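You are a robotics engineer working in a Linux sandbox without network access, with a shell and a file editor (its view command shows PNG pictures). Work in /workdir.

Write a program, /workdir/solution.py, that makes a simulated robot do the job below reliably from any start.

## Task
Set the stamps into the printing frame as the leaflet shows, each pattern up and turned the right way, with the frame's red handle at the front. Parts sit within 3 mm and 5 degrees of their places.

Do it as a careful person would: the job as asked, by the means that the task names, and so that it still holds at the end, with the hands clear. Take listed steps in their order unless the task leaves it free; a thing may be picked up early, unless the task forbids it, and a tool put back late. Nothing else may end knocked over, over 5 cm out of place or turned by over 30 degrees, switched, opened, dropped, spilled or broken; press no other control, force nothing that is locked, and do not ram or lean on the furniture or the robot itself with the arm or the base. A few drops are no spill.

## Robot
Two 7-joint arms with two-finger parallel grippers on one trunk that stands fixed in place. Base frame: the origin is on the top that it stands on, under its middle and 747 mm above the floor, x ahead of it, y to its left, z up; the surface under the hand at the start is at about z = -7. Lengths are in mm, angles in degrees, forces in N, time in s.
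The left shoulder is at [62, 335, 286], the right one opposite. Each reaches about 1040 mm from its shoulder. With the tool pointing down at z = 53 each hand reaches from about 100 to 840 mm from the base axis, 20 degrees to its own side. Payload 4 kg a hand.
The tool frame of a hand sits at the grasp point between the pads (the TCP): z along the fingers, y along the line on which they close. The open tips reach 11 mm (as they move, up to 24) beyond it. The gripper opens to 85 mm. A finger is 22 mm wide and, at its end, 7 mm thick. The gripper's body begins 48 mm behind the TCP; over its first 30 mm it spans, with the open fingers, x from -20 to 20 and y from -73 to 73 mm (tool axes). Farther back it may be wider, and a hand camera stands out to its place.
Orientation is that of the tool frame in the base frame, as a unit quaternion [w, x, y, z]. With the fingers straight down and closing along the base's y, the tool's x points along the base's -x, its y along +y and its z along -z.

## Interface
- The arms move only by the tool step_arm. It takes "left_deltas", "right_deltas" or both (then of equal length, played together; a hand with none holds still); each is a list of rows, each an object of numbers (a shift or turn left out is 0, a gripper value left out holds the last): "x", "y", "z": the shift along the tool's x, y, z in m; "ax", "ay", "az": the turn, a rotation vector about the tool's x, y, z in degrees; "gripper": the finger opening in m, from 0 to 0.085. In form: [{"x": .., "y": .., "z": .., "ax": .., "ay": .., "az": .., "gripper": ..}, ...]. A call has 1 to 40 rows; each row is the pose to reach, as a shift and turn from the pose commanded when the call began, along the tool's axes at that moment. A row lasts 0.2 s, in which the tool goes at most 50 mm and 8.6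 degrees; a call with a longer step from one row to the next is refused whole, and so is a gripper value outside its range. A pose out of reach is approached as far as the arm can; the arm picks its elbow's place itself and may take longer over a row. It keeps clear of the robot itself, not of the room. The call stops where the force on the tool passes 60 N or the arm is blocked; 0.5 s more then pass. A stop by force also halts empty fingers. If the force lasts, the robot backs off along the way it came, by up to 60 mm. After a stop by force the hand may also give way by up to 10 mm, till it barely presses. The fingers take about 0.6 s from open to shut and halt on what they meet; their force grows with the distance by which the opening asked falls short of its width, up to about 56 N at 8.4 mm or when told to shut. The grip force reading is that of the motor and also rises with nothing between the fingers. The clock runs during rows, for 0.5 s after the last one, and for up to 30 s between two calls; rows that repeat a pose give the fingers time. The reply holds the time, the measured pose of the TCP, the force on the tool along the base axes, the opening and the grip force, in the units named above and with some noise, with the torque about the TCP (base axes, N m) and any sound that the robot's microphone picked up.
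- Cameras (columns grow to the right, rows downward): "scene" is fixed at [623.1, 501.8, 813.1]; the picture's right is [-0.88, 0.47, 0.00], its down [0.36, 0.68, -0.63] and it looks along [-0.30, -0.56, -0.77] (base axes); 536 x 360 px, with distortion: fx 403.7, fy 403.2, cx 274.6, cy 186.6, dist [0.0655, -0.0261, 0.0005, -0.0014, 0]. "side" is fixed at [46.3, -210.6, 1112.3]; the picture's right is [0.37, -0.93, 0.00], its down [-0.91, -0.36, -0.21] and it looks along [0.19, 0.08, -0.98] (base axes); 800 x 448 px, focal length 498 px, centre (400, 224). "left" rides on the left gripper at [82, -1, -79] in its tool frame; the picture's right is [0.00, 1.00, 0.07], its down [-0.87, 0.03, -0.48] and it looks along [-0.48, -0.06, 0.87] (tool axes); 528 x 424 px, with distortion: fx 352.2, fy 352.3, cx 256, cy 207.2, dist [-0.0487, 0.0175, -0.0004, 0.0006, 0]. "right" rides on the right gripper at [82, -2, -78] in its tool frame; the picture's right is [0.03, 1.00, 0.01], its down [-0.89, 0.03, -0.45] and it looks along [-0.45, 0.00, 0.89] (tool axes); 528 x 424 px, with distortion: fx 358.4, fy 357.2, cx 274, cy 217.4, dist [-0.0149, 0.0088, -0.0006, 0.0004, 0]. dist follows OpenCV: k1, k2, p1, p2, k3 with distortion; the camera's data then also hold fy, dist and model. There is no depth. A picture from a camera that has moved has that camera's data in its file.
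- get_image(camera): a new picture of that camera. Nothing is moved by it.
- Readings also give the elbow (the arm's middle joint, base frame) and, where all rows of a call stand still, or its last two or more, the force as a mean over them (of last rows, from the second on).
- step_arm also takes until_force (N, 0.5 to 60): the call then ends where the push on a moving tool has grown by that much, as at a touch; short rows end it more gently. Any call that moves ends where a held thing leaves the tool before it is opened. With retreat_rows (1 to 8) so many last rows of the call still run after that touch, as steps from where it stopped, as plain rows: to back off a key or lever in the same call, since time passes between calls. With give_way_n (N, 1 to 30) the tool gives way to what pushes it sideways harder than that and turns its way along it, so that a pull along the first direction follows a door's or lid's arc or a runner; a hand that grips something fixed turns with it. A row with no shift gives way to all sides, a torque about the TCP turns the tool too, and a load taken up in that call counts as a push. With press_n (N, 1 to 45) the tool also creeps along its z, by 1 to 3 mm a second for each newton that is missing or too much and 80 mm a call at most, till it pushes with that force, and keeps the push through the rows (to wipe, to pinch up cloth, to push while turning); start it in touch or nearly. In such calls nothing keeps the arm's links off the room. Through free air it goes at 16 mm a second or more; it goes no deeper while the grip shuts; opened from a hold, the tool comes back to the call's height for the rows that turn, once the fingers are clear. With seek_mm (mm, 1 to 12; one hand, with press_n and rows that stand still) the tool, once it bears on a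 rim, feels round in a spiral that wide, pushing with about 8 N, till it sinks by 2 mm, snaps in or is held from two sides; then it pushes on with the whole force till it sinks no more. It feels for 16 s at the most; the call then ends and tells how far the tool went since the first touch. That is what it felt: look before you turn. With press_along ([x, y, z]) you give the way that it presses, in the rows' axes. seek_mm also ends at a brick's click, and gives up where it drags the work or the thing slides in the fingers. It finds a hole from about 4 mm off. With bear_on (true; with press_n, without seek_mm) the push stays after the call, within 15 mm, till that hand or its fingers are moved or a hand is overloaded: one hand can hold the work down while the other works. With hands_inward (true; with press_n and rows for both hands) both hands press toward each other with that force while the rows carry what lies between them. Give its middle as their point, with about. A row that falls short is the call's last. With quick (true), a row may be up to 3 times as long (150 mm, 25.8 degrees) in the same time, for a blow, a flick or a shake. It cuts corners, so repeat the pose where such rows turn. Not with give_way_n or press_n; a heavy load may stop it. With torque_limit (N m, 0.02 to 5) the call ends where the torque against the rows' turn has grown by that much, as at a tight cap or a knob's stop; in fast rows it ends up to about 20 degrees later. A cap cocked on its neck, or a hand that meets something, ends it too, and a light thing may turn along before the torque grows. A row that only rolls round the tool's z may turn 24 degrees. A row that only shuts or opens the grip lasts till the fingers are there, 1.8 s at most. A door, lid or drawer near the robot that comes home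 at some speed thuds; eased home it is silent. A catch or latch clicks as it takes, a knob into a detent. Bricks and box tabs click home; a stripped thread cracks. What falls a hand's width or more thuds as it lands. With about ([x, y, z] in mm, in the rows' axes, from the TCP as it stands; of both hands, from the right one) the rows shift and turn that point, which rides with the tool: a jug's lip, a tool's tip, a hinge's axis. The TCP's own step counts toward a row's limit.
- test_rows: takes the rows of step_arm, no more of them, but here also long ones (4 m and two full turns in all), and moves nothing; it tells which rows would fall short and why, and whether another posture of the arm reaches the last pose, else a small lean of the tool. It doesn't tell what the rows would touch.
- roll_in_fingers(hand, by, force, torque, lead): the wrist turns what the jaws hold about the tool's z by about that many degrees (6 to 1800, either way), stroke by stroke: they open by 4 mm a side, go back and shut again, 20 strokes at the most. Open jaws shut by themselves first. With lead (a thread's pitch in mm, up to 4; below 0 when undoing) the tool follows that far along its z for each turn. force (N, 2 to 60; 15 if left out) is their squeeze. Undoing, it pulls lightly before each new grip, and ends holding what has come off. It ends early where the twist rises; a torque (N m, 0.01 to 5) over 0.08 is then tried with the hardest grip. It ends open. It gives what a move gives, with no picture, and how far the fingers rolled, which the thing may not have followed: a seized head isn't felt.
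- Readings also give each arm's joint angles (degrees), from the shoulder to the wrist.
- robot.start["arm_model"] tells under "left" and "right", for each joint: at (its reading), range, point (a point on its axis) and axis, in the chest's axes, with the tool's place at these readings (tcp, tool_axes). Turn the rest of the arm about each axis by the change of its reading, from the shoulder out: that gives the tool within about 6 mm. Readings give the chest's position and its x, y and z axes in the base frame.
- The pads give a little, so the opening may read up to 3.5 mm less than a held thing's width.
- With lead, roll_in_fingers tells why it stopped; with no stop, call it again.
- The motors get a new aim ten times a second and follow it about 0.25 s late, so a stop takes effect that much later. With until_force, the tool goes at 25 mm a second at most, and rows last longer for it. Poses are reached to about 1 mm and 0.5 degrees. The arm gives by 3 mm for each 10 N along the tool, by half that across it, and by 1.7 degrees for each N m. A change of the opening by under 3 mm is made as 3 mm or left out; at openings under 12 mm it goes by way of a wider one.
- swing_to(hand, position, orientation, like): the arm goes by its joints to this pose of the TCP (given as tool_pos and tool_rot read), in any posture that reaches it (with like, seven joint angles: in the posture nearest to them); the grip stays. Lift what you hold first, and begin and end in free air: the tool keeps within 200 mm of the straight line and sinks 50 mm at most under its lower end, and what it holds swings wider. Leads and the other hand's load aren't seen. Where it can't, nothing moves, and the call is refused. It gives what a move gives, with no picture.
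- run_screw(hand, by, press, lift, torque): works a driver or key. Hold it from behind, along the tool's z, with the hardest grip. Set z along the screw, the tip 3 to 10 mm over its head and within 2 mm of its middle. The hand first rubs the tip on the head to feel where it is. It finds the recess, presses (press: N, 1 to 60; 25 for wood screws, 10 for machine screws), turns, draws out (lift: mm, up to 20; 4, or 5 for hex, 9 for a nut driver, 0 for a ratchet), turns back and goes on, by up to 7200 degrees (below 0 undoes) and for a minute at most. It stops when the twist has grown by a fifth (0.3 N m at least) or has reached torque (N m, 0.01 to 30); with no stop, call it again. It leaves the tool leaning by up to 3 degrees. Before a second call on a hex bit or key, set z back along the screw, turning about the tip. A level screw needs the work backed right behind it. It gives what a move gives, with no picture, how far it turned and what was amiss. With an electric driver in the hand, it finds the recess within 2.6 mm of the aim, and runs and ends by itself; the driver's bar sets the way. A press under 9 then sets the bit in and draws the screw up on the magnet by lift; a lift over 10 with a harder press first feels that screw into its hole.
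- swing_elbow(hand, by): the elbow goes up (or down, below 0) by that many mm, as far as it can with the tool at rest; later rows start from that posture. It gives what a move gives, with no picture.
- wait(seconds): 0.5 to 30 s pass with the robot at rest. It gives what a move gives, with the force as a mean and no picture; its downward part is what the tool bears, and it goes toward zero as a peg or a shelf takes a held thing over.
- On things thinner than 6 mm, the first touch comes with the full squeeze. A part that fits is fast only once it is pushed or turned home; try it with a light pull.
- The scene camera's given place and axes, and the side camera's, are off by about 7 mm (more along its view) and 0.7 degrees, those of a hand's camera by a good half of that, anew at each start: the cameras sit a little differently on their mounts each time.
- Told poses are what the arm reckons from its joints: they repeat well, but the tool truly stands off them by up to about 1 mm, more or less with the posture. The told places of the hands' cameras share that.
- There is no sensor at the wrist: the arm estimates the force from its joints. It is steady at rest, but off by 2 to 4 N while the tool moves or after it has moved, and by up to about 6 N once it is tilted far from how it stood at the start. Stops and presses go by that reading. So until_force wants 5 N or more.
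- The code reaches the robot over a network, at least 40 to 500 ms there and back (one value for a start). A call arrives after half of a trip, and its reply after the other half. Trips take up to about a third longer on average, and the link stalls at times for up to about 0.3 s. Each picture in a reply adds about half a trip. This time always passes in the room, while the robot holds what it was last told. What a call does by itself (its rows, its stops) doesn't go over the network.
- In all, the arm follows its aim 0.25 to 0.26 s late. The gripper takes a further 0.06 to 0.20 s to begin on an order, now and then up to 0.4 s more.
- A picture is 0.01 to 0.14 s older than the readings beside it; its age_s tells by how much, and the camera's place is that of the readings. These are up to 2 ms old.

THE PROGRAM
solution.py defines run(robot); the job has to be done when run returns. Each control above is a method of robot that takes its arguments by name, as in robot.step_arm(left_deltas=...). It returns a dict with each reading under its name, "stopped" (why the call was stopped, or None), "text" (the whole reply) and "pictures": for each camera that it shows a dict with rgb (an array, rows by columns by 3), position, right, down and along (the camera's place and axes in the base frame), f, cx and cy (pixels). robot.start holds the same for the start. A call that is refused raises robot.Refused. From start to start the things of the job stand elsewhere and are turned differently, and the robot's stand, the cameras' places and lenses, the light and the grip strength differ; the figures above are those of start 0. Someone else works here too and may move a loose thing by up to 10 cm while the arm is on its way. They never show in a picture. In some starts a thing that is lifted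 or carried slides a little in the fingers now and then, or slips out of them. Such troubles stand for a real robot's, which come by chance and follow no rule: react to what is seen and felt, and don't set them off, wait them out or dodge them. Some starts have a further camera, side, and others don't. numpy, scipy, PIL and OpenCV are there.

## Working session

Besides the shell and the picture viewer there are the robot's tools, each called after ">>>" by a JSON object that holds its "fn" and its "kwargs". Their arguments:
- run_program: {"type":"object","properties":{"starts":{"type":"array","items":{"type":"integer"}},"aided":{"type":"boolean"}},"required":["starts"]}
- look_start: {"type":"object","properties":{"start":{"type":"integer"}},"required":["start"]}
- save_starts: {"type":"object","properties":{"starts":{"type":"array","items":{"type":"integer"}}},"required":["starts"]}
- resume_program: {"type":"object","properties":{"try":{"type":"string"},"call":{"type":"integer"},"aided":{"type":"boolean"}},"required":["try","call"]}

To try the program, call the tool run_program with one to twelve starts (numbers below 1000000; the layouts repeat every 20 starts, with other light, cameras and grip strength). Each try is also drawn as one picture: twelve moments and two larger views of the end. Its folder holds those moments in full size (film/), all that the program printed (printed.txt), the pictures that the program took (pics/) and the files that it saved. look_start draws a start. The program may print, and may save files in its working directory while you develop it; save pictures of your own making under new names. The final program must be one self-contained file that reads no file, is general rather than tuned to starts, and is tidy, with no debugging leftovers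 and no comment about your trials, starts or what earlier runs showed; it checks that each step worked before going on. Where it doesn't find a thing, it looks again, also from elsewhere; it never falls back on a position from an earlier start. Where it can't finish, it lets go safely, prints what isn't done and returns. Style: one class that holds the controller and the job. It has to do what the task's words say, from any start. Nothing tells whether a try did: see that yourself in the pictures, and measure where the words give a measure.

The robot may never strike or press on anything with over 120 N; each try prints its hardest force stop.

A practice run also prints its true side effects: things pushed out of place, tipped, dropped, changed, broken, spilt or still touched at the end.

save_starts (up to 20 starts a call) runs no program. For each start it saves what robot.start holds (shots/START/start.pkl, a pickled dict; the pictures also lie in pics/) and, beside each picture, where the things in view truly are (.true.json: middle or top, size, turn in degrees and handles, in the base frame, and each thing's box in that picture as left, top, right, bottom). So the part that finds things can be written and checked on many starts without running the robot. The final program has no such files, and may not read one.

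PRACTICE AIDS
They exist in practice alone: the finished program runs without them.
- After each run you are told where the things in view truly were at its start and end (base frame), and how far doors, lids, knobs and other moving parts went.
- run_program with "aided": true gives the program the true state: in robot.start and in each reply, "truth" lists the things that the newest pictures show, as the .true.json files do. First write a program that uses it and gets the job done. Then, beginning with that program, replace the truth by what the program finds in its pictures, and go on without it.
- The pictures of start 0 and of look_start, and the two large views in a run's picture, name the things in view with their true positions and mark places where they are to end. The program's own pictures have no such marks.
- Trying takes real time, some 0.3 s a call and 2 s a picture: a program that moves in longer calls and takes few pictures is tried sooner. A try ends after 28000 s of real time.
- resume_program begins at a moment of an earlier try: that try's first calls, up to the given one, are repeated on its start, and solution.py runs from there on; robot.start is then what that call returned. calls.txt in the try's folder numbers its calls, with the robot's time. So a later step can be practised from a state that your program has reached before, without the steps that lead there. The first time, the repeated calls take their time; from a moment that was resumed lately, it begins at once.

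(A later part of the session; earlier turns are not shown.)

```bash
cd /workdir && cat src/b_vision.py
```

```text
# ---------------------------------------------------------------- pictures

def sample(image, pixels):
    pixels = np.asarray(pixels, np.float32)
    flat = pixels.reshape(-1, pixels.shape[-2] if pixels.ndim > 2 else 1, 2)
    values = cv2.remap(image, flat, None, cv2.INTER_LINEAR)
    return values.reshape(pixels.shape[:-1] + image.shape[2:])


def told_camera(picture):
    axes = np.array([picture["right"], picture["down"], picture["along"]]).T
    return make_pose(picture["position"], Rotation.from_matrix(axes).as_matrix())


def make_view(picture):
    """A picture with its camera; 'free' marks the pixels that the hand doesn't hide."""
    rgb = cv2.GaussianBlur(picture["rgb"].astype(np.float32), None, 0.6)
    free = np.zeros(rgb.shape[:2], np.float32)
    free[3:-3, 3:-3] = 1
    return Record(rgb=rgb, grey=rgb.mean(2), red=np.log((rgb[..., 0] + 8) / (rgb[..., 1] + 8)), free=free,
                  told=told_camera(picture), camera=told_camera(picture),
                  focal=np.array([picture["f"], picture.get("fy", picture["f"])]),
                  centre=np.array([picture["cx"], picture["cy"]]) - 0.5,
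                  dist=np.array(picture.get("dist", np.zeros(5))))


def project(view, points, camera=None):
    local = transform(inverse(view.camera if camera is None else camera), points)
    depth = np.maximum(local[..., 2], 1.0)
    x, y = np.clip(local[..., 0] / depth, -9, 9), np.clip(local[..., 1] / depth, -9, 9)
    k1, k2, p1, p2, k3 = view.dist
    r2 = np.minimum(x * x + y * y, 2.0)
    gain = 1 + r2 * (k1 + r2 * (k2 + r2 * k3))
    bent = np.stack([x * gain + 2 * p1 * x * y + p2 * (r2 + 2 * x * x),
                     y * gain + 2 * p2 * x * y + p1 * (r2 + 2 * y * y)], -1)
    return bent * view.focal + view.centre


def in_sight(view, points):
    return sample(view.free, project(view, points)) > 0.99


def hiding(view, solids, rim=3):
    """The view with these solids (each given by its corners) masked out."""
    free = view.free.copy()
    for points in solids:
        hull = cv2.convexHull(np.round(project(view, points)).astype(np.int32))
        cv2.fillConvexPoly(free, hull, 0)
        cv2.polylines(free, [hull], True, 0, 2 * rim)
    return Record(**{**vars(view), "free": free})


def plan_view(view, z, cell):
    """The part of the level plane z that the view shows: its points, their pixels and which are in sight."""
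    eye = view.camera[:3, 3]
    span = np.linspace(-1.6, 1.6, 65) * (eye[2] - z)
    rough = grid(eye[0] + span, eye[1] + span, z)
    rough = np.vstack([rough[in_sight(view, rough)], eye])
    low, high = rough.min(0) - 20, rough.max(0) + 20
    points = grid(np.arange(low[0], high[0], cell), np.arange(low[1], high[1], cell), z)
    pixels = project(view, points)
    return points, pixels, sample(view.free, pixels) > 0.99


def correlation(first, second):
    first, second = first - first.mean(), second - second.mean()
    return float((first * second).sum() / (np.linalg.norm(first) * np.linalg.norm(second) + 1e-6))


def peaks(score, least, spacing):
    rows, columns = np.nonzero((score > least) & (score == ndimage.maximum_filter(score, spacing)))
    return sorted(zip(rows, columns), key=lambda at: -score[at])


# ---------------------------------------------------------------- fitting shapes to edges

def edge_profiles(view, model, pose, scale, reach):
    """The picture's contrast across each visible model edge, and how the edge moves with the pose."""
    points = transform(pose, model[:, :3] * scale)
    tangents = model[:, 3:6] @ pose[:3, :3].T
    facing = (np.cross(tangents, pose[:3, 2]) * (view.camera[:3, 3] - points)).sum(1)
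    wanted = model[:, 6] * facing >= 0
    keep = wanted & in_sight(view, points)
    if keep.sum() < 20:
        return None
    model, points, tangents = model[keep], points[keep], tangents[keep]
    pixels = project(view, points)
    along = project(view, points + tangents) - pixels
    along /= np.linalg.norm(along, axis=1, keepdims=True) + 1e-9
    outward = along[:, ::-1] * [-1, 1]
    slide = np.stack([((project(view, points + axis) - pixels) * outward).sum(1) for axis in pose[:3, :3].T], 1)
    half = int(2 * reach * np.median(np.linalg.norm(slide, axis=1))) + 6
    offsets = np.arange(-half - 1, half + 2) / 2
    across = pixels[:, None] + offsets[:, None] * outward[:, None]
    colour = sum(sample(view.rgb, across + step * along[:, None]) for step in (-1.2, 0, 1.2)) / 3
    change = colour[:, :-2] - colour[:, 2:]
    bright = model[:, 7:8]
    contrast = np.where(bright == 0, np.sqrt((change ** 2).mean(2)), np.maximum(bright * change.mean(2), 0))
    contrast *= sample(view.free, across[:, 1:-1]) > 0.5
    strength = contrast ** 2 / (contrast ** 2 + (1.5 + 0.06 * colour[:, 1:-1].mean(2)) ** 2)
    doubt = np.hypot(model[:, 8] * slide[:, 2], model[:, 9] * np.linalg.norm(slide, axis=1))
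    return Record(model=model, contrast=contrast, strength=strength, half=half, doubt=doubt,
                  shown=keep.sum() / wanted.sum(),
                  slope=np.hstack([slide, np.radians(np.cross(model[:, :3] * scale, slide))]))


def nudged(pose, step):
    return pose @ make_pose(step[:3], turn(*step[3:6]))


def search_edges(view, model, pose, scale, steps, blur):
    """The pose, of those that these steps (shift and turn, one a row) lead to, whose edges show best."""
    size = np.abs(model[:, :2]).max() * scale
    reach = np.abs(steps[:, :3]).max() * 1.5 + np.radians(np.abs(steps[:, 3:]).max()) * size
    seen = edge_profiles(view, model[::max(1, len(model) // 700)], pose, scale, reach)
    if seen is None:
        return pose
    width = 2 * blur * np.median(np.linalg.norm(seen.slope[:, :3], axis=1))
    strength = ndimage.gaussian_filter1d(seen.strength, width, axis=1)
    index = np.clip(np.round(2 * seen.slope @ steps.T).astype(int) + seen.half, 0, 2 * seen.half)
    return nudged(pose, steps[np.take_along_axis(strength, index, 1).sum(0).argmax()])


def lattice(spans, counts):
    """Steps for search_edges: 2 * count + 1 values within each of the six spans."""
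    axes = [np.linspace(-span, span, 2 * count + 1) for span, count in zip(spans, counts)]
    return np.stack(np.meshgrid(*axes), -1).reshape(-1, 6)


def fit_edges(view, model, pose, scale, freedom, reaches=(2.0, 1.0)):
    """Refines a pose; freedom is how far each of its three shifts and three turns may be off."""
    prior = np.diag(1 / np.maximum([*freedom, 0.2], 1e-4) ** 2)
    total = np.zeros(7)
    for reach in reaches:
        seen = edge_profiles(view, model, pose, scale, reach)
        if seen is None:
            return Record(pose=pose, quality=0.0, shown=0.0, points=np.empty((0, 3)))
        before, at, after = seen.contrast[:, :-2], seen.contrast[:, 1:-1], seen.contrast[:, 2:]
        ridge = (at > before) & (at >= after)
        fraction = np.where(ridge, (after - before) / np.maximum(2 * (2 * at - before - after), 1e-6), 0)
        places = (np.arange(1, 2 * seen.half) - seen.half + fraction) / 2
        merit = ridge * seen.strength[:, 1:-1] * np.sqrt(at / (at.max(1, keepdims=True) + 1e-6))
        slope = np.hstack([seen.slope, seen.model[:, 7:8]])  # the last unknown: how far white bleeds into black
        step = np.zeros(7)
        for spread in np.geomspace(seen.half / 4, 0.45, 8):
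            variance = spread ** 2 + seen.doubt ** 2
            miss = places - (slope @ step)[:, None]
            pull = merit * np.exp(-miss ** 2 / (2 * variance[:, None]))
            aim = (pull * places).sum(1) / (pull.sum(1) + 1e-9)
            weighted = slope.T * (pull.sum(1) / (pull.sum(1) + 0.15) / (4 * variance))
            step = np.linalg.solve(weighted @ slope + prior, weighted @ aim - prior @ total)
        pose = nudged(pose, step)
        total[:6] += step[:6]
    near = np.abs(places - (slope @ step)[:, None]) < 0.9 + seen.doubt[:, None]
    found = (merit * near).max(1) > 0.25
    return Record(pose=pose, quality=found.mean(), shown=seen.shown, points=seen.model[found, :3])


# ---------------------------------------------------------------- finding things

def likeness(view, kind, pose, scale):
    """How well (up to 1) the view shows this piece's white pattern on black at this pose."""
    x, y = half_size(kind) - 2.5
    face = grid(np.linspace(-x, x, int(1.5 * x)), np.linspace(-y, y, int(1.5 * y)), RELIEF_TOP - 0.5)
    points = transform(pose, face * scale)
    seen = in_sight(view, points)
    if seen.mean() < 0.3 or (view.camera[:3, 3] - points[0, 0]) @ pose[:3, 2] < 0:
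        return 0.0
    grey, white = sample(view.grey, project(view, points))[seen], pattern(kind, face)[seen]
    if np.average(grey, weights=white ** 2 + 1e-9) < 1.3 * np.average(grey, weights=(1 - white) ** 2):
        return 0.0
    return correlation(np.sqrt(grey), white)


def fit_piece(view, kind, pose, scale, freedom=(4, 4, 0.5, 0, 0, 6), sunk=False):
    """Refines a piece's pose; the lower edges of one that is sunk in a pocket don't show."""
    model = EDGES[kind][EDGES[kind][:, 2] > POCKET_DEPTH * sunk]
    piece = fit_edges(view, model, pose, scale, freedom, (3.0, 1.0))
    piece.kind, piece.likeness = kind, likeness(view, kind, piece.pose, scale)
    piece.good = piece.likeness > 0.72 and piece.quality > 0.62
    return piece


def stamp_guesses(points, grey, seen, cell):
    """Kind, place and heading wherever the plan view resembles a stamp's pattern."""
    span = np.arange(-11, 12) * cell
    patch = grid(span, span)
    disc = (np.linalg.norm(patch, axis=2) < 16.3).astype(np.float32)
    mean, square = (cv2.filter2D(image, -1, disc / disc.sum()) for image in (grey, grey * grey))
    spread = np.sqrt((np.maximum(square - mean ** 2, 0) + (0.03 * mean) ** 2 + 1e-3) * disc.sum())
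    options = [(kind, yaw) for kind in STAMPS for yaw in range(0, SYMMETRY[kind], 10)]
    best, choice = np.zeros_like(grey), np.zeros(grey.shape, int)
    for number, (kind, yaw) in enumerate(options):
        template = pattern(kind, patch @ turn(z=yaw))
        template = (template - np.average(template, weights=disc)) * disc
        score = cv2.filter2D(grey, -1, template / np.linalg.norm(template))
        choice[score > best] = number
        best = np.maximum(best, score)
    best *= (cv2.filter2D(seen.astype(np.float32), -1, disc / disc.sum()) > 0.9) / spread
    return [(options[choice[at]][0], points[at], options[choice[at]][1]) for at in peaks(best, 0.6, 11)[:60]]


def strip_guesses(view, points, grey, seen, cell, scale):
    """Kind, place and heading wherever white dashes line up so that only one place of a strip explains them."""
    ground = cv2.morphologyEx(grey, cv2.MORPH_OPEN, cv2.getStructuringElement(cv2.MORPH_ELLIPSE, (9, 9)))
    top = cv2.dilate(grey, np.ones((5, 5), np.uint8))
    labels, _ = ndimage.label(seen & (grey > 1.2 * ground) & (grey > (ground + top) / 2))
    dashes = []
    for number, box in enumerate(ndimage.find_objects(labels), 1):
        blob = points[box][labels[box] == number]
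        if 45 < len(blob) * cell ** 2 < 160:
            spread, axes = np.linalg.eigh(np.cov(blob.T / scale))
            if 3.6 < np.sqrt(spread[2]) < 5.8 and spread[1] < 6.5:
                dashes.append((blob.mean(0), axes[:, 2]))
    if not dashes:
        return []
    middles, axes = map(np.array, zip(*dashes))
    between = (middles[:, None] - middles) / scale
    length = np.linalg.norm(between, axis=2)
    linked = (np.abs(length - DASH_PITCH) < 3.5) & (np.abs((between * axes).sum(2)) > 0.95 * length)
    count, chains = connected_components(linked & linked.T)
    guesses = []
    for chain in (middles[chains == number] for number in range(count)):
        if not 3 <= len(chain) <= DASHES:
            continue
        axis = np.linalg.svd(chain - chain.mean(0))[2][0]
        pitch, missing = axis * DASH_PITCH * scale, DASHES - len(chain)
        beyond = chain.mean(0) + np.outer([-1, 1], pitch) * (len(chain) / 2 + 0.85)
        ends = in_sight(view, beyond)
        if not missing or ends.sum() == 1:
            guesses.append(("strip", chain.mean(0) + pitch * missing / 2 * (1 if ends[0] else -1), heading(axis)))
    return guesses


def find_pieces(view, floor, scale, freedom=(4, 4, 0.5, 0, 0, 6)):
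    """The pieces that lie pattern up at about this height."""
    cell, rise = 1.5, (RELIEF_TOP - 0.5) * scale
    points, pixels, seen = plan_view(view, floor + rise, cell * scale)
    blur = 0.4 * cell * view.focal[0] / (view.camera[2, 3] - floor)
    grey = np.sqrt(sample(cv2.GaussianBlur(view.grey, None, blur), pixels))
    pieces = []
    for kind, place, yaw in (strip_guesses(view, points, grey, seen, cell, scale)
                             + stamp_guesses(points, grey, seen, cell)):
        pose = make_pose(place - rise * UP, turn(z=yaw))
        if all(apart(pose, other.pose) > 22 * scale for other in pieces):
            piece = fit_piece(view, kind, pose, scale, freedom)
            if piece.good:
                pieces.append(piece)
    return pieces


def handle_redness(view, pose, scale):
    """How much redder than the wood the handle's place is; None where it's out of sight."""
    handle = transform(pose, grid(np.linspace(-26, 26, 9), -FRAME_HALF[1] - np.array([4, 7, 10]), -4) * scale)
    wood = transform(pose, grid(np.linspace(-100, 100, 21), [-115, -83, -28, 28, 83, 115]) * scale)
    handle, wood = (sample(view.red, project(view, at))[in_sight(view, at)] for at in (handle, wood))
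    return np.percentile(handle, 75) - np.median(wood) if len(handle) > 8 and len(wood) > 8 else None


def frame_guesses(view, top, scale):
    """Poses at which the plan view has a brown patch of the frame's size on a paler ground."""
    cell = 6.0
    points, pixels, seen = plan_view(view, top, cell)
    seen = seen.astype(np.float32)
    red = sample(cv2.GaussianBlur(view.red - 0.25 * np.log(view.grey + 8), None, 2), pixels) * seen
    span = np.arange(-34, 35) * cell / scale
    best, choice = np.zeros_like(red), np.zeros_like(red)
    for yaw in range(0, 90, 5):
        out = np.abs(grid(span, span) @ turn(z=yaw)).max(2) - np.mean(FRAME_HALF)
        parts = []
        for zone in (out < 0, (out > -30) & (out < 0), (out > 8) & (out < 30)):
            kernel = zone.astype(np.float32) / zone.sum()
            share = cv2.filter2D(seen, -1, kernel, borderType=cv2.BORDER_CONSTANT)
            parts.append((cv2.filter2D(red, -1, kernel, borderType=cv2.BORDER_CONSTANT) / (share + 1e-4), share))
        (whole, _), (rim, rim_share), (ground, ground_share) = parts
        score = ((whole + rim) / 2 - ground) * (np.minimum(rim_share, ground_share) > 0.45)
        choice[score > best] = yaw
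        best = np.maximum(best, score)
    return [make_pose(points[at], turn(z=choice[at] + quarter)) for at in peaks(best, 0.08, 15)[:3]
            for quarter in (0, 90)]


def find_frame(view, top, scale):
    """The frame's fit, or None. Its distance from the camera is as uncertain as the scale."""
    fits = []
    for pose in frame_guesses(view, top, scale):
        sight = pose[:3, :3].T @ (view.camera[:3, 3] - pose[:3, 3])
        for spans, counts, blur in (((21, 21, 0.12, 0, 0, 6), (7, 7, 4, 0, 0, 3), 2.0),
                                    ((4, 4, 0.03, 0, 0, 2), (4, 4, 3, 0, 0, 3), 0.8)):
            steps = lattice(spans, counts)
            steps[:, :3] = steps[:, :3] * [1, 1, 0] + steps[:, 2:3] * sight
            pose = search_edges(view, FRAME_EDGES, pose, scale, steps, blur)
        fits.append(fit_edges(view, FRAME_EDGES, pose, scale, (5, 5, 8, 0.7, 0.7, 2)))
    for fit in sorted(fits, key=lambda fit: -fit.quality):
        if fit.quality < 0.68 or fit.shown < 0.4:
            continue
        ways = [fit.pose, fit.pose @ make_pose(rotation=turn(z=180))]
        redness = [handle_redness(view, way, scale) or 0 for way in ways]
        if max(redness) > 0.25:
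            return fit_edges(view, FRAME_EDGES, ways[np.argmax(redness)], scale, (5, 5, 8, 0.7, 0.7, 2), (1.0,))
    return None


def calibrate(sightings, table, scale):
    """Hand camera corrections, table height and scale that best explain all sightings together.

    A sighting holds a view, the number of the thing seen, its rough pose, points of it and their pixels.
    """
    views = list({id(seen.view): seen.view for seen in sightings}.values())
    numbers = {id(view): number for number, view in enumerate(views)}
    things = {seen.thing: [*seen.pose[:2, 3], heading(seen.pose[:, 0])] for seen in sightings}
    start = np.concatenate([[table, scale], np.zeros(6 * (2 + len(views))), *things.values()])
    doubt = np.concatenate([[12, 0.1], np.tile([4, 4, 4, 0.45, 0.45, 0.45], 2),
                            np.tile([0.35, 0.35, 0.35, 0.04, 0.04, 0.04], len(views)),
                            np.tile([50, 50, 5], len(things))])

    def unpack(change):
        values = start + change * doubt
        end = 2 + 6 * (2 + len(views))
        steps = [nudged(np.eye(4), step) for step in values[2:end].reshape(-1, 6)]
        places = {thing: make_pose((x, y, values[0]), turn(z=yaw))
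                  for thing, (x, y, yaw) in zip(things, values[end:].reshape(-1, 3))}
        return Record(table=values[0], scale=values[1], mounts=dict(zip(HANDS, steps)), sway=steps[2:], places=places)

    def misses(change):
        guess = unpack(change)
        cameras = [view.told @ guess.mounts[view.hand] @ sway for view, sway in zip(views, guess.sway)]
        errors = np.concatenate([
            (project(seen.view, transform(guess.places[seen.thing], seen.points * guess.scale),
                     cameras[numbers[id(seen.view)]]) - seen.pixels).ravel() / 0.3 for seen in sightings])
        return np.concatenate([errors / (1 + (errors / 3) ** 2) ** 0.3, change])

    result = optimize.least_squares(misses, np.zeros(len(start)), max_nfev=40, ftol=1e-4)
    found = unpack(result.x)
    found.error = 0.3 * np.median(np.abs(result.fun[:-len(start)]))
    return found


def sighting(view, fit, scale, thing):
    """What calibrate needs of a fit: some points of the thing, with z from the table up, and their pixels."""
    if hasattr(fit, "kind"):
        points, lift = np.array([[*fit.points[:, :2].mean(0) * (fit.kind == "strip"), RELIEF_TOP - 1]]), 0
    else:
        points, lift = fit.points[::len(fit.points) // 16], FRAME_HEIGHT
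    return Record(view=view, thing=thing, pose=fit.pose, points=points + lift * UP,
                  pixels=project(view, transform(fit.pose, points * scale)))


# ---------------------------------------------------------------- the leaflet

def dark_quadrangles(view):
    """Corner pixels, anticlockwise as seen, of the large dark four-sided patches."""
    for level in np.linspace(*np.percentile(view.grey[view.free > 0], [8, 92]), 9)[1:-1]:
        dark = cv2.morphologyEx((view.free * (view.grey < level)).astype(np.uint8), cv2.MORPH_OPEN, np.ones((3, 3)))
        for contour in cv2.findContours(dark, cv2.RETR_LIST, cv2.CHAIN_APPROX_NONE)[0]:
            area = cv2.contourArea(contour)
            if area > 4000:
                outline = cv2.approxPolyDP(contour, 0.12 * np.sqrt(area), True)
                if len(outline) == 4 and cv2.isContourConvex(outline):
                    yield outline[:, 0].astype(np.float32)


def read_panel(view, quadrangle):
    """Reads a quadrangle as the filled frame seen from above, if it is one with its handle at the first side."""
    warp = cv2.getPerspectiveTransform(rectangle(*FRAME_HALF).astype(np.float32), quadrangle)
    grey = np.sqrt(view.grey)

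    def pixels(points):
        return cv2.perspectiveTransform(np.ascontiguousarray(points[..., :2]), warp)

    def match(kind, yaw, place, play=4):
        x, y = half_size(kind).astype(int) - 3
        area = grid(np.arange(-x - play, x + play + 1), np.arange(-y - play, y + play + 1))
        template = pattern(kind, area[play:-play, play:-play] @ turn(z=yaw))
        picture = sample(grey, pixels(area + [*place, 0]))
        return cv2.matchTemplate(picture, cv2.GaussianBlur(template, None, 1), cv2.TM_CCOEFF_NORMED).max(), kind, yaw

    handle, wood = (np.median(sample(view.red, pixels(grid(np.linspace(-25, 25, 11), [y - 2, y, y + 2]))))
                    for y in (-FRAME_HALF[1] - 6, -FRAME_HALF[1] + 6))
    if handle < wood + 0.1 or min(match("strip", 0, place)[0] for place in SLOTS) < 0.55:
        return None
    ranked = [sorted(match(kind, yaw, place) for kind in STAMPS for yaw in range(0, SYMMETRY[kind], 90))
              for place in CELLS]
    if any(cell[-1][0] < max(0.62, cell[-2][0] + 0.1) for cell in ranked):
        return None
    return Record(design=[cell[-1][1:] for cell in ranked] + [("strip", 0)] * len(SLOTS), quadrangle=quadrangle,
                  score=np.mean([cell[-1][0] for cell in ranked]))


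def read_leaflet(view):
    """The kind and turn for each pocket, and the pose that the panel would have if drawn at full size."""
    panels = [read_panel(view, np.roll(quadrangle, start, axis=0))
              for quadrangle in dark_quadrangles(view) for start in range(4)]
    panel = max(filter(None, panels), key=lambda panel: panel.score, default=None)
    if panel:
        lens = np.array([[view.focal[0], 0, view.centre[0]], [0, view.focal[1], view.centre[1]], [0, 0, 1]])
        outline = np.c_[rectangle(*FRAME_HALF), np.zeros(4)]
        _, rotation, place = cv2.solvePnP(outline, panel.quadrangle, lens, view.dist, flags=cv2.SOLVEPNP_SQPNP)
        pose = view.camera @ make_pose(place.ravel(), turn(*np.degrees(rotation.ravel())))
        model = [edges(line @ turn(z=yaw)[:2, :2].T + place, 0, 4, bright=1)
                 for (kind, yaw), place in zip(panel.design, POCKETS) for line in relief(kind)]
        panel.pose = fit_edges(view, np.vstack(model + [edges(outline[:, :2], 0, 4)]), pose, 1,
                               (30, 30, 30, 10, 10, 5), (3, 2, 1)).pose
    return panel
```

```bash
cd /workdir && cat src/c_room.py dev/trace.py dev/lib.py dev/ed.py dev/show.sh
```

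```text
# ---------------------------------------------------------------- room to move

def tool_poses(values):
    """Tool poses from their place (3), lean (2) and the heading of the camera's side."""
    values = np.atleast_2d(values).astype(float)
    poses = np.tile(np.eye(4), (len(values), 1, 1))
    lean = Rotation.from_rotvec(values[:, 3:] * [1, 1, 0], degrees=True)
    poses[:, :3, :3] = (lean * Rotation.from_rotvec(values[:, 3:] * UP, degrees=True)).as_matrix() @ TOOL_DOWN
    poses[:, :3, 3] = values[:, :3]
    return poses


def tool_values(pose):
    axis = np.cross(-UP, pose[:3, 2])
    lean = axis / (np.linalg.norm(axis) + 1e-9) * np.degrees(np.arctan2(np.linalg.norm(axis), -pose[2, 2]))
    return np.array([*pose[:3, 3], *lean[:2], heading(turn(*lean).T @ pose[:3, 0])])


def path_through(points, step):
    """Tool poses, a row's length apart, along these tool values; the first is left out."""
    values = []
    for start, end in zip(points, points[1:]):
        rows = max(np.linalg.norm((end - start)[:3]) / step, np.linalg.norm((end - start)[3:]) / 7)
        values.append(np.linspace(start, end, int(rows) + 2)[1:])
    return tool_poses(np.vstack(values))


def detours(start, end):
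    """Ways from one set of tool values to another, the short ones first."""
    yield [start, end]
    sides = (0, -60, 60, -140, 140)
    for offset in sorted(itertools.product(sides, sides, (0, 50, 130, 260)), key=np.linalg.norm)[1:]:
        offset = np.array([*offset, 0, 0, 0])
        yield [start, (start + end) / 2 + offset, end]
        yield [start, start + offset, end + offset, end]
        middle = (start + end)[:3] / 2 + offset[:3]
        yield [start, np.r_[middle, start[3:]], np.r_[middle, end[3:]], end]


def skin(low, high, spacing):
    """Points on a box's faces."""
    axes = [np.linspace(a, b, int((b - a) / spacing) + 2) for a, b in zip(low, high)]
    points = np.stack(np.meshgrid(*axes), -1).reshape(-1, 3)
    return points[((points == low) | (points == high)).any(1)]


def hand_skin(gap):
    spacings = itertools.chain((4, 4, 8, 8, 12, 12), itertools.repeat(22))
    return np.vstack([skin(*box, spacing) for box, spacing in zip(hand_boxes(gap), spacings)])


def solid(pose, low, high, rounding=0.0):
    """An obstacle: all that is within rounding of a box."""
    low, high = np.array(low, float), np.array(high, float)
    return Record(into=inverse(pose @ make_pose((low + high) / 2)), half=(high - low) / 2, rounding=rounding,
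                  bounds=np.sort(transform(pose, corners(low, high)), axis=0)[[0, -1]])


def rod(start, end, radius):
    axes = np.linalg.svd([np.subtract(end, start)])[2].T
    half = np.array([np.linalg.norm(np.subtract(end, start)) / 2, 0, 0])
    return solid(make_pose(np.add(start, end) / 2, axes), -half, half, radius)


def clearances(poses, points, solids, horizon=40.0):
    """How near these points, carried through the poses, come to each solid; at most horizon."""
    poses = np.reshape(poses, (-1, 4, 4))
    cloud = points @ poses[:, :3, :3].transpose(0, 2, 1) + poses[:, None, :3, 3]
    low, high = cloud.min(1), cloud.max(1)
    nearest = np.full(len(solids), horizon)
    for number, body in enumerate(solids):
        reach = horizon + body.rounding
        near = cloud[((high > body.bounds[0] - reach) & (low < body.bounds[1] + reach)).all(1)].reshape(-1, 3)
        out = np.abs(transform(body.into, near[near[:, 2] < body.bounds[1, 2] + reach])) - body.half
        if len(out):
            distances = np.linalg.norm(np.maximum(out, 0), axis=1) + np.minimum(out.max(1), 0)
            nearest[number] = min(horizon, distances.min() - body.rounding)
    return nearest


def grip_on(kind, scale, side, lean, along=0.0):
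    """The tool's pose on a piece, and the width gripped. The tool leans toward its camera's far side."""
    facing = turn(z=side)
    width = 2 * scale * np.abs(facing[:2, 1]) @ half_size(kind)
    rotation = facing @ turn(y=-lean) @ TOOL_DOWN
    tips = facing @ [along + 0.1 * lean, 0, TIP_HEIGHT + 10 * np.sin(np.radians(abs(lean)))]
    return make_pose(tips - tip_reach(width) * rotation[:, 2], rotation), width




# ================= development tracing (not part of the final program)
import time as _time, pickle as _pickle, traceback as _tb
np.set_printoptions(precision=2, suppress=True, linewidth=200)
_LOG = []
def log(*a):
    with open('log.txt', 'a') as f: f.write(' '.join(str(x) for x in a) + '\n')
def _p(pose): return '(%.1f %.1f %.1f | %.1f tilt %.1f)' % (*pose[:3, 3], heading(pose[:, 0]), np.degrees(np.arccos(min(1, abs(pose[2, 2])))))
def _d(m): return np.r_[m[:3, 3], turn_of(m)]
class Traced(Typesetter):
    n = 0
    def play(self, hand, poses, gap=None, **o):
        r = super().play(hand, poses, gap, **o); R = self.readings; t = self.tool(hand)
        log('   play t=%.0f' % R['t'], hand, len(poses), _p(poses[-1]), 'err', np.r_[t[:3, 3] - poses[-1][:3, 3], turn_of(t @ inverse(poses[-1]))], 'F', R[hand + '_contact_force'], 'gap', R[hand + '_finger_gap'], 'j7', R[hand + '_joint angles'][6], 'el', np.round(R[hand + '_elbow']), o or '', R['stopped'] or '', [l for l in R['text'].split('\n') if 'sound' in l.lower() or 'heard' in l.lower()] or '')
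        return r
    def in_reach(self, hand, poses, gap=None):
        r = super().in_reach(hand, poses, gap)
        if not r:
            poses = poses[::-1][::len(poses) // 40 + 1][::-1]
            log('   UNREACH', hand, len(poses), _p(poses[-1]), self.robot.test_rows(**self.rows(hand, poses, gap))['text'][:170])
        return r
    def follow_route(self, hand, goal, gap=None, onward=()):
        t = _time.time(); r = super().follow_route(hand, goal, gap, onward)
        if not r: log('  NOROUTE', hand, _p(goal), '%.1fs' % (_time.time() - t))
        return r
    def state(self):
        return {k: v for k, v in vars(self).items() if k not in ('robot', 'readings')} | {'readings': {k: v for k, v in self.readings.items() if k != 'pictures'}}
    def look(self, camera):
        reply = self.robot.get_image(camera=camera); pic = reply['pictures'][camera]; self.n += 1
        with open('v%03d.pkl' % self.n, 'wb') as f:
            _pickle.dump(dict(camera=camera, pic={**pic, 'rgb': cv2.imencode('.png', pic['rgb'])[1]}, state=self.state(), truth=reply.get('truth')), f)
        log('  look', self.n, camera)
        return self.view_of(camera, pic)
    def measure(self):
        r = super().measure(); log('MEASURE', r, self.table, self.scale, _p(self.frame), [_d(m) for m in self.mounts.values()]); return r
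    def study_leaflet(self):
        super().study_leaflet(); log('LEAFLET', _p(self.leaflet), 'in frame', _p(inverse(self.frame) @ self.leaflet), ' '.join('%s%d' % (k[:2], y) for k, y in self.design))
    def search(self, *a):
        log('SEARCH', dict(self.missing())); r = super().search(*a); log('SEARCHED', dict(self.missing()), len(self.loose)); return r
    def plan(self, pockets):
        t = _time.time(); p = super().plan(pockets)
        log(' plan', p and (p.piece.kind, _p(p.piece.pose), p.hand, 'pocket', p.pocket, 'cost %.0f' % p.cost, 'spare %.0f' % (p.opening - p.width), _p(p.grip)), '%.1fs' % (_time.time() - t)); return p
    def fit_frame(self, view, *a, **k):
        f = super().fit_frame(view, *a, **k)
        log('  frame', f and ('q %.2f n %d' % (f.quality, len(f.points)), _d(inverse(self.frame) @ f.pose))); return f
    def check_grip(self, view):
        g = self.held.grip; r = super().check_grip(view)
        f = fit_piece(view, self.held.kind, view.tool @ inverse(self.held.grip), self.scale, (.01,) * 6)
        log('  grip' if r else '  GRIPBAD', 'q %.2f l %.2f' % (f.quality, f.likeness), _d(g @ inverse(self.held.grip))); return r
    def pick(self, plan):
        r = super().pick(plan); log('PICK' if r else 'PICKFAIL', plan.piece.kind); return r
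    def insert(self, hand, pocket):
        r = super().insert(hand, pocket); log('INSERT' if r else 'INSERTFAIL', pocket, 'held', bool(self.held)); return r
    def set_aside(self, hand, *a):
        log('ASIDE'); return super().set_aside(hand, *a)
    def check_seat(self, view, pocket):
        r = super().check_seat(view, pocket); seat = self.seat_of(pocket)
        f = self.seatfit
        log('SEAT' if r else 'SEATBAD', pocket, 'q %.2f l %.2f' % (f.quality, f.likeness), _d(inverse(seat) @ f.pose)); return r
def run(robot):
    t = _time.time(); job = Traced(robot)
    try: job.run()
    except Exception: print(_tb.format_exc()); log(_tb.format_exc())
    words = Counter(l.split()[0] for l in open('log.txt') if l.split() and l.split()[0].isupper())
    print('seated', len(job.seated), 'sim %.0f real %.0f' % (job.readings['t'], _time.time() - t), 'pics', job.n, dict(words))
import pickle,json,glob,time,sys
src=''.join(open(f).read() for f in sorted(glob.glob('/workdir/src/*.py')))
exec(compile(src,'/workdir/tmp/all.py','exec')); open('/workdir/tmp/all.py','w').write(src)
np.set_printoptions(precision=2,suppress=True,linewidth=170)
def quatR(q): return Rotation.from_quat([q[1],q[2],q[3],q[0]]).as_matrix()
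def startview(s,h):
    d=pickle.load(open(f'/workdir/shots/{s}/start.pkl','rb'))
    v=make_view(d['pictures'][h]); tool=make_pose(d[h+'_tool_pos'],quatR(d[h+'_tool_rot']))
    return v,inverse(tool)@v.told
def loadview(f,s,gap=85):
    o=pickle.load(open(f,'rb')); h=list(o['pictures'])[0]
    v=make_view(o['pictures'][h]); v.hand=h; v.mount=startview(s,h)[1]; v.tool=v.told@inverse(v.mount)
    if 'last' in o: gap=o['last'][h+'_finger_gap']
    return hiding(v,[transform(v.tool,corners(*b)) for b in hand_boxes(gap)[:6]],8)
def draw(v,items,z=2):
    im=cv2.resize((v.rgb*(0.55+0.45*v.free[...,None]))[:,:,::-1].clip(0,255).astype(np.uint8),None,fx=z,fy=z,interpolation=cv2.INTER_CUBIC)
    for fit,scale,label in items:
        if len(fit.points):
            for p in project(v,transform(fit.pose,fit.points*scale)): cv2.circle(im,tuple(np.round((p+.5)*z-.5).astype(int)),1 if z>1.5 else 0,(0,255,0),-1)
        cv2.putText(im,label,tuple((project(v,fit.pose[:3,3])*z).astype(int)),0,.4,(0,255,255),1)
    return im
def sheet(ims,n,name):
    ims=ims+[np.zeros_like(ims[0])]*(-len(ims)%n)
    cv2.imwrite(name,np.vstack([np.hstack(ims[i:i+n]) for i in range(0,len(ims),n)]))
def load(run,n):
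    run=RUN(run)
    o=pickle.load(open(glob.glob(f'/workdir/runs/{run}/v{n:03d}.pkl')[0],'rb'))
    job=Typesetter.__new__(Typesetter); job.__dict__.update(o['state'])
    pic={**o['pic'],'rgb':cv2.imdecode(o['pic']['rgb'],1)}
    return job,job.view_of(o['camera'],pic)
def count(run): return len(glob.glob(f'/workdir/runs/{RUN(run)}/v*.pkl'))
def dd(m): return np.r_[m[:3,3],turn_of(m)]
def RUN(r):
    r=str(r).split('.'); return '%03d_start%s'%(int(r[0]),r[1] if len(r)>1 else '*')
import re
class F:
    def __init__(s,p): s.p='/workdir/'+p; s.t=open(s.p).read()
    def rep(s,a,b):
        assert s.t.count(a)==1,(s.t.count(a),a); s.t=s.t.replace(a,b); return s
    def fn(s,name,new):
        m=re.search(r'^( *)def %s\(.*\n(?:\1 +.*\n|\n(?=\n*\1 ))*'%name,s.t,re.M); assert m,name
        s.t=s.t[:m.start()]+(new.strip('\n')+'\n' if new.strip() else '')+(s.t[m.end():] if new.strip() else s.t[m.end():].lstrip('\n')); return s
    def save(s): open(s.p,'w').write(s.t)
#!/bin/sh
# usage: show.sh run start pattern [width]
grep -nE "$3" /workdir/runs/$(printf %03d $1)_start$2/log.txt | sed -e "s/{'until_force': \([0-9]*\)}/uf\1/" -e 's/array//g' -e 's/the force on the tool changed.*/touch/' -e 's/(1 is at the shoulder)//' -e 's/hand would fall short//' -e 's/: row [0-9, ]*(/ (/' -e 's/  */ /g' | cut -c1-${4:-190}
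```

```bash
cd /workdir && sed -n 1,300p src/d_job.py
```

```text
# ---------------------------------------------------------------- the job

class Stuck(Exception):
    """The job can't be taken further."""


class Typesetter:
    def __init__(self, robot):
        self.robot, self.readings = robot, robot.start
        self.shoulders = {}
        for hand in HANDS:
            foot, shoulder = robot.start["arm_model"][hand]["point"][:2]
            self.shoulders[hand] = np.add(robot.start["chest position"], [*foot[:2], shoulder[2]])
        self.brackets = {hand: inverse(self.tool(hand)) @ told_camera(robot.start["pictures"][hand]) for hand in HANDS}
        self.mounts = {hand: np.eye(4) for hand in HANDS}
        self.hands, self.parked = HANDS, set()
        self.table, self.scale = 0.0, 1.0
        self.frame = self.leaflet = self.design = self.held = None
        self.loose, self.seated, self.refused = [], set(), []

    # ------------------------------------------------------------ readings and plain moves

    def tool(self, hand):
        w, x, y, z = self.readings[hand + "_tool_rot"]
        return make_pose(self.readings[hand + "_tool_pos"], Rotation.from_quat([x, y, z, w]).as_matrix())

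    def gap(self, hand):
        return float(np.clip(self.readings[hand + "_finger_gap"], 0, WIDE_OPEN))

    def rows(self, hand, poses, gap):
        grip = {} if gap is None else {"gripper": gap / 1000}
        rows, last = [], np.zeros(3)
        for step in inverse(self.tool(hand)) @ np.array(poses):
            short = turn_of(step)
            long = short * (1 - 360 / (np.linalg.norm(short) + 1e-9))
            last = min(short, long, key=lambda way: np.linalg.norm(way - last))
            rows.append(dict(zip(("x", "y", "z", "ax", "ay", "az"), np.r_[step[:3, 3] / 1000, last].tolist()), **grip))
        return {hand + "_deltas": rows}

    def play(self, hand, poses, gap=None, **options):
        """Runs the tool through these poses; False if it was stopped."""
        self.readings = self.robot.step_arm(**self.rows(hand, poses, gap), **options)
        return not self.readings["stopped"]

    def in_reach(self, hand, poses, gap=None):
        poses = poses[::-1][::len(poses) // 40 + 1][::-1]
        return "fall short" not in self.robot.test_rows(**self.rows(hand, poses, gap))["text"]

    def is_at(self, hand, goal, distance, angle):
        miss = inverse(self.tool(hand)) @ goal
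        return np.linalg.norm(miss[:3, 3]) < distance and np.linalg.norm(turn_of(miss)) < angle

    def line_to(self, hand, goal, step):
        start, end = tool_values(self.tool(hand)), tool_values(goal)
        end[5] = start[5] + wrap(end[5] - start[5])
        return path_through([start, end], step)

    def straight(self, hand, goal, step=20.0, gap=None, **options):
        return self.play(hand, self.line_to(hand, goal, step), gap, **options)

    def set_gap(self, hand, gap):
        self.play(hand, [self.tool(hand)] * 2, gap)

    # ------------------------------------------------------------ finding a way

    def wrist(self, hand, poses):
        """The wrist's distance and heading from the shoulder."""
        reach = poses[..., :3, 3] - HAND_LENGTH * poses[..., :3, 2] - self.shoulders[hand]
        return np.linalg.norm(reach, axis=-1), heading(reach.T)

    def roll(self, hand, pose):
        """The wrist's roll, which is 0 with the camera on the far side."""
        return wrap(tool_values(pose)[5] - self.wrist(hand, pose)[1])

    def strain(self, hand, pose):
        """A cost that grows toward the arm's limits and is infinite beyond them."""
        distance = self.wrist(hand, pose)[0]
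        if not WRIST_REACH[0] < distance < WRIST_REACH[1]:
            return np.inf
        roll = abs(self.roll(hand, pose))
        if roll > ROLL_LIMIT:
            return np.inf
        return 0.5 * max(0, roll - 125) + 0.3 * max(0, WRIST_REACH[0] + 45 - distance, distance + 35 - WRIST_REACH[1])

    def room(self):
        """The leaflet and the wall; till the leaflet is read, it is taken to stand right behind the frame."""
        if self.frame is None:
            return []
        pose, half = self.leaflet, SHEET_HALF
        if pose is None:
            pose, half = self.frame @ make_pose(np.array([0, FRAME_HALF[1] - 20, -FRAME_HEIGHT]) * self.scale), 400
        return [solid(pose @ make_pose(rotation=turn(x=SHEET_SLOPE)), (-half, 0, -300), (half, SHEET_LENGTH, 0), 6),
                solid(pose, (-2000, WALL_BEHIND, 0), (2000, 2000, 2000))]

    def piece_solid(self, kind, pose):
        return solid(pose, *piece_box(kind) * self.scale)

    def obstacles(self, hand, without=None):
        other = HANDS[hand == "left"]
        joints = [self.shoulders[other], self.readings[other + "_elbow"],
                  *transform(self.tool(other), [[0, 0, -HAND_LENGTH], [0, 0, -40], [60, 0, -110]])]
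        solids = self.room() + [rod(start, end, 70) for start, end in zip(joints[1:], joints[2:])]
        solids += [rod(*joints[:2], 50), rod((0, 0, 0), (0, 0, 75), 54), rod((0, 0, 75), (-40, 0, 700), 24)]
        for shoulder in self.shoulders.values():
            foot = shoulder * [1, 1, 0]
            solids += [rod(foot, shoulder, 48), solid(make_pose(foot), (-50, -50, -20), (50, 50, 10))]
        if self.frame is not None:
            (x, y), z = np.multiply(FRAME_HALF, self.scale), FRAME_HEIGHT * self.scale
            half, out = HANDLE_HALF * self.scale, HANDLE_OUT * self.scale
            solids += [solid(self.frame, (-x, -y, -z), (x, y, 0)), solid(self.frame, (-half, -y - out, -z), (half, 0, 0)),
                       solid(self.frame, (-2000, -2000, -500), (2000, 2000, -z))]
        solids += [self.piece_solid(self.design[pocket][0], self.seat_of(pocket)) for pocket in self.seated]
        return solids + [self.piece_solid(piece.kind, piece.pose) for piece in self.loose if piece is not without]

    def load_skin(self):
        if self.held is None:
            return np.empty((0, 3))
        return transform(inverse(self.held.grip), skin(*piece_box(self.held.kind) * self.scale, 10))

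    def routes(self, hand, goal, gap):
        """Paths to the goal that keep the hand and its load clear and don't wind the wrist past its stop."""
        tool = self.tool(hand)
        start, end = tool_values(tool), tool_values(goal)
        roll = self.readings[hand + "_joint angles"][6] * (1 if hand == "right" else -1)
        start[5] = self.wrist(hand, tool)[1] + roll + wrap(self.roll(hand, tool) - roll)
        end[5] = self.wrist(hand, goal)[1] + self.roll(hand, goal)
        points, solids = np.vstack([hand_skin(gap or self.gap(hand)), self.load_skin()]), self.obstacles(hand)
        wanted = clearances([tool, goal], points, solids, 9.0) - 1
        nearest = min(WRIST_REACH[0], self.wrist(hand, tool)[0] - 1)
        for way in detours(start, end):
            path = path_through(way, 25 if self.held else 40)
            distances = self.wrist(hand, path)[0]
            if (nearest < distances.min() and distances.max() < WRIST_REACH[1] + 5
                    and (clearances(path_through(way, 20), points, solids, 9.0) > wanted).all()):
                yield path

    def travel(self, hand, goal, gap=None, onward=()):
        """Moves to the goal, provided that the onward poses are in reach from there."""
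        if self.frame is not None:
            self.park(HANDS[hand == "left"])
        return self.follow_route(hand, goal, gap, onward)

    def follow_route(self, hand, goal, gap=None, onward=()):
        for path in itertools.islice(self.routes(hand, goal, gap), 0, 13, 4):
            if self.in_reach(hand, [*path, *onward], gap):
                self.parked.discard(hand)
                if all(self.play(hand, part, gap) and self.is_at(hand, part[-1], 8, 1.5)
                       for part in np.array_split(path, (len(path) - 1) // 24 + 1)):
                    return True
                break
        self.refused.append((hand, goal))
        return False

    def was_refused(self, hand, goal):
        return any(hand == other and np.linalg.norm(goal[:3, 3] - pose[:3, 3]) < 8
                   and np.linalg.norm(goal[:3, :3] - pose[:3, :3]) < 0.12 for other, pose in self.refused)

    def has_room(self, hand, pose, gap, margin):
        return clearances(pose, hand_skin(gap), self.obstacles(hand)).min() > margin

    def park(self, hand):
        """Takes a hand up and as far to its own side as the wall allows."""
        if hand in self.parked:
            return
        roll = np.clip(self.roll(hand, self.tool(hand)), -90, 90)
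        for outward, own_roll in itertools.product((85, 60, 30, 0, -15, -30, -45), (roll, -90, 90)):
            azimuth = outward if hand == "left" else -outward
            place = self.shoulders[hand] + turn(z=azimuth) @ [290, 0, 130 if outward > 45 else 260]
            goal = tool_poses([*place, 0, 0, azimuth + own_roll])[0]
            if self.has_room(hand, goal, WIDE_OPEN, 15) and self.follow_route(hand, goal):
                self.parked.add(hand)
                return

    # ------------------------------------------------------------ looking

    def view_of(self, camera, picture):
        view = make_view(picture)
        if camera not in HANDS:
            return view
        view.hand, view.camera = camera, view.told @ self.mounts[camera]
        view.tool = view.told @ inverse(self.brackets[camera])
        return hiding(view, [transform(view.tool, corners(*box)) for box in hand_boxes(self.gap(camera))[:6]], 6)

    def look(self, camera):
        return self.view_of(camera, self.robot.get_image(camera=camera)["pictures"][camera])

    def look_at(self, point, distance, hands=None, side=None, lean=15):
        """A view with this point in its middle, taken from that side if possible; None if no hand gets there."""
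        options = []
        for hand, bearing, own_lean in itertools.product(hands or self.hands, range(0, 360, 20), (-25, -10, 0, 15, 28)):
            pose = make_pose(rotation=turn(z=bearing) @ turn(y=-own_lean) @ TOOL_DOWN)
            pose[:3, 3] = point - transform(pose @ self.brackets[hand], [0, -0.12 * distance, distance])
            wanted = tool_values(self.tool(hand))[5] if side is None else side
            cost = (self.strain(hand, pose) + abs(wrap(bearing - wanted)) * (0.05 if side is None else 0.5)
                    + 0.5 * abs(own_lean - lean) + 10 * (hand in self.parked))
            if np.isfinite(cost):
                options.append((cost, hand, pose))
        for _, hand, pose in sorted(options, key=lambda option: option[0]):
            if self.has_room(hand, pose, WIDE_OPEN, 20) and self.travel(hand, pose, WIDE_OPEN):
                return self.look(hand)
        return None

    def seat_of(self, pocket):
        place = np.array([*POCKETS[pocket], -POCKET_DEPTH]) * self.scale
        return self.frame @ make_pose(place, turn(z=self.design[pocket][1]))

    def fit_frame(self, view, height_doubt=0.7):
        """Finds the frame near its last place, by its own edges and by the patterns of what is set in it."""
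        seats = [(self.design[pocket][0], self.seat_of(pocket)) for pocket in self.seated]
        covered = hiding(view, [transform(pose, corners(*piece_box(kind)) * self.scale) for kind, pose in seats], 2)
        points = transform(self.frame, FRAME_EDGES[:, :3] * self.scale)
        parts = [FRAME_EDGES[in_sight(covered, points) | ~in_sight(view, points)]]
        for pocket in self.seated:
            kind, yaw = self.design[pocket]
            parts += [edges(line @ turn(z=yaw)[:2, :2].T + POCKETS[pocket], RELIEF_TOP - POCKET_DEPTH, 12,
                            side=-1, bright=1, slack=0.7) for line in relief(kind)]
        model, freedom = np.vstack(parts), (4, 4, height_doubt, 0.3, 0.3, 1.5)
        fit = fit_edges(view, model, self.frame, self.scale, freedom)
        if fit.quality < 0.8:
            steps = lattice((14, 14, height_doubt, 0, 0, 3), (10, 10, 2, 0, 0, 4))
            fit = fit_edges(view, model, search_edges(view, model, self.frame, self.scale, steps, 0.8), self.scale, freedom)
        return fit if fit.quality > 0.65 and len(fit.points) > 60 else None

    def sight_frame(self, views):
        """Takes the frame's rough place and size from the view that shows it best."""
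        fits = [(find_frame(view, self.table + FRAME_HEIGHT, 1.0), view) for view in views]
        fits = [(fit, view) for fit, view in fits if fit and fit.quality > 0.75]
        if fits:
            fit, view = max(fits, key=lambda found: found[0].quality)
            eye = view.camera[:3, 3]
            self.scale = (eye[2] - self.table) / (eye[2] - fit.pose[2, 3] + FRAME_HEIGHT)
            self.frame = make_pose(eye + (fit.pose[:3, 3] - eye) * self.scale, turn(z=heading(fit.pose[:, 0])))
        return bool(fits)

    def locate_frame(self):
        pictures = self.robot.start["pictures"]
        if self.sight_frame([self.view_of(*item) for item in pictures.items()]):
            return
        for (x, y, bearing), hand in itertools.product(((330, 200, 110), (250, 180, 80), (380, 190, 125)), HANDS):
            sign = 1 if hand == "left" else -1
            self.straight(hand, shifted(self.tool(hand), (420 - self.tool(hand)[2, 3]) * UP), 40)
            self.travel(hand, tool_poses([x, sign * y, 420, 0, 0, sign * bearing])[0])
            if self.sight_frame([self.look(camera) for camera in pictures if camera == hand or camera not in HANDS]):
                return
        raise Stuck("the printing frame wasn't found")

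    def measure(self):
        """Views the frame from several sides, which tells the sizes, the table's height and how the cameras sit."""
        views = []
        for hand in self.hands:
            middle = self.frame[:3, 3]
            away = heading(middle - self.shoulders[hand])
            sign = np.sign(self.roll(hand, self.tool(hand)))
            for roll, distance, lean in ((130, 340, 0), (45, 200, 15), (-45, 340, 15), (-130, 200, 0)):
                views.append(self.look_at(middle, distance, [hand], away + sign * roll, lean))
        views = list(filter(None, views))
        self.sight_frame(views[:1])
        for doubt in (8, 2):
            sightings, marks = [], []
            for view in views:
                fit = self.fit_frame(view, doubt) or find_frame(view, self.frame[2, 3], self.scale)
                sightings += [sighting(view, fit, self.scale, "frame")] if fit else []
                for piece in find_pieces(view, self.table, self.scale, (4, 4, doubt, 0, 0, 6)):
                    if piece.kind != "strip":
                        marks.append(piece.pose)
                        first = next(number for number, mark in enumerate(marks) if apart(mark, piece.pose) < 25)
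                        sightings.append(sighting(view, piece, self.scale, first))
            if sum(seen.thing == "frame" for seen in sightings) < 2:
                return False
            found = calibrate(sightings, self.table, self.scale)
            self.table, self.scale, self.mounts = found.table, found.scale, found.mounts
            self.frame = self.home = shifted(found.places["frame"], FRAME_HEIGHT * self.scale * UP)
            for view in views:
                view.camera = view.told @ self.mounts[view.hand]
        for view in views:
            self.note_pieces(view)
        return found.error < 0.4

    def study_leaflet(self):
        toward_front = heading(-self.frame[:, 1])
        for (x, y), distance in itertools.product(((130, 190), (210, 200), (50, 200), (130, 250), (280, 230)), (290, 230)):
            view = self.look_at(transform(self.frame, [x, y, 40]), distance, side=toward_front, lean=-15)
            panel = view and read_leaflet(view)
            if panel:
                eye, facing = view.camera[:3, 3], turn(z=heading(panel.pose[:, 0]))
                offset = facing @ turn(x=SHEET_SLOPE) @ [*PANEL_PLACE, 0]
                ray = panel.pose[:3, 3] - eye
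                self.leaflet = make_pose(eye + ray * (self.table + offset[2] - eye[2]) / ray[2] - offset, facing)
                self.design = panel.design
                self.note_pieces(view)
                return
        raise Stuck("the leaflet couldn't be read")

    def note_pieces(self, view):
        """Brings the list of loose pieces up to date with a view."""
        for piece in find_pieces(view, self.table, self.scale):
            if (np.abs(transform(inverse(self.frame), piece.pose[:3, 3])[:2]) < np.multiply(FRAME_HALF, self.scale)).all():
                continue
            piece.range = np.linalg.norm(view.camera[:3, 3] - piece.pose[:3, 3])
            self.loose = [other for other in self.loose if apart(other.pose, piece.pose) > 24 * self.scale] + [piece]
```

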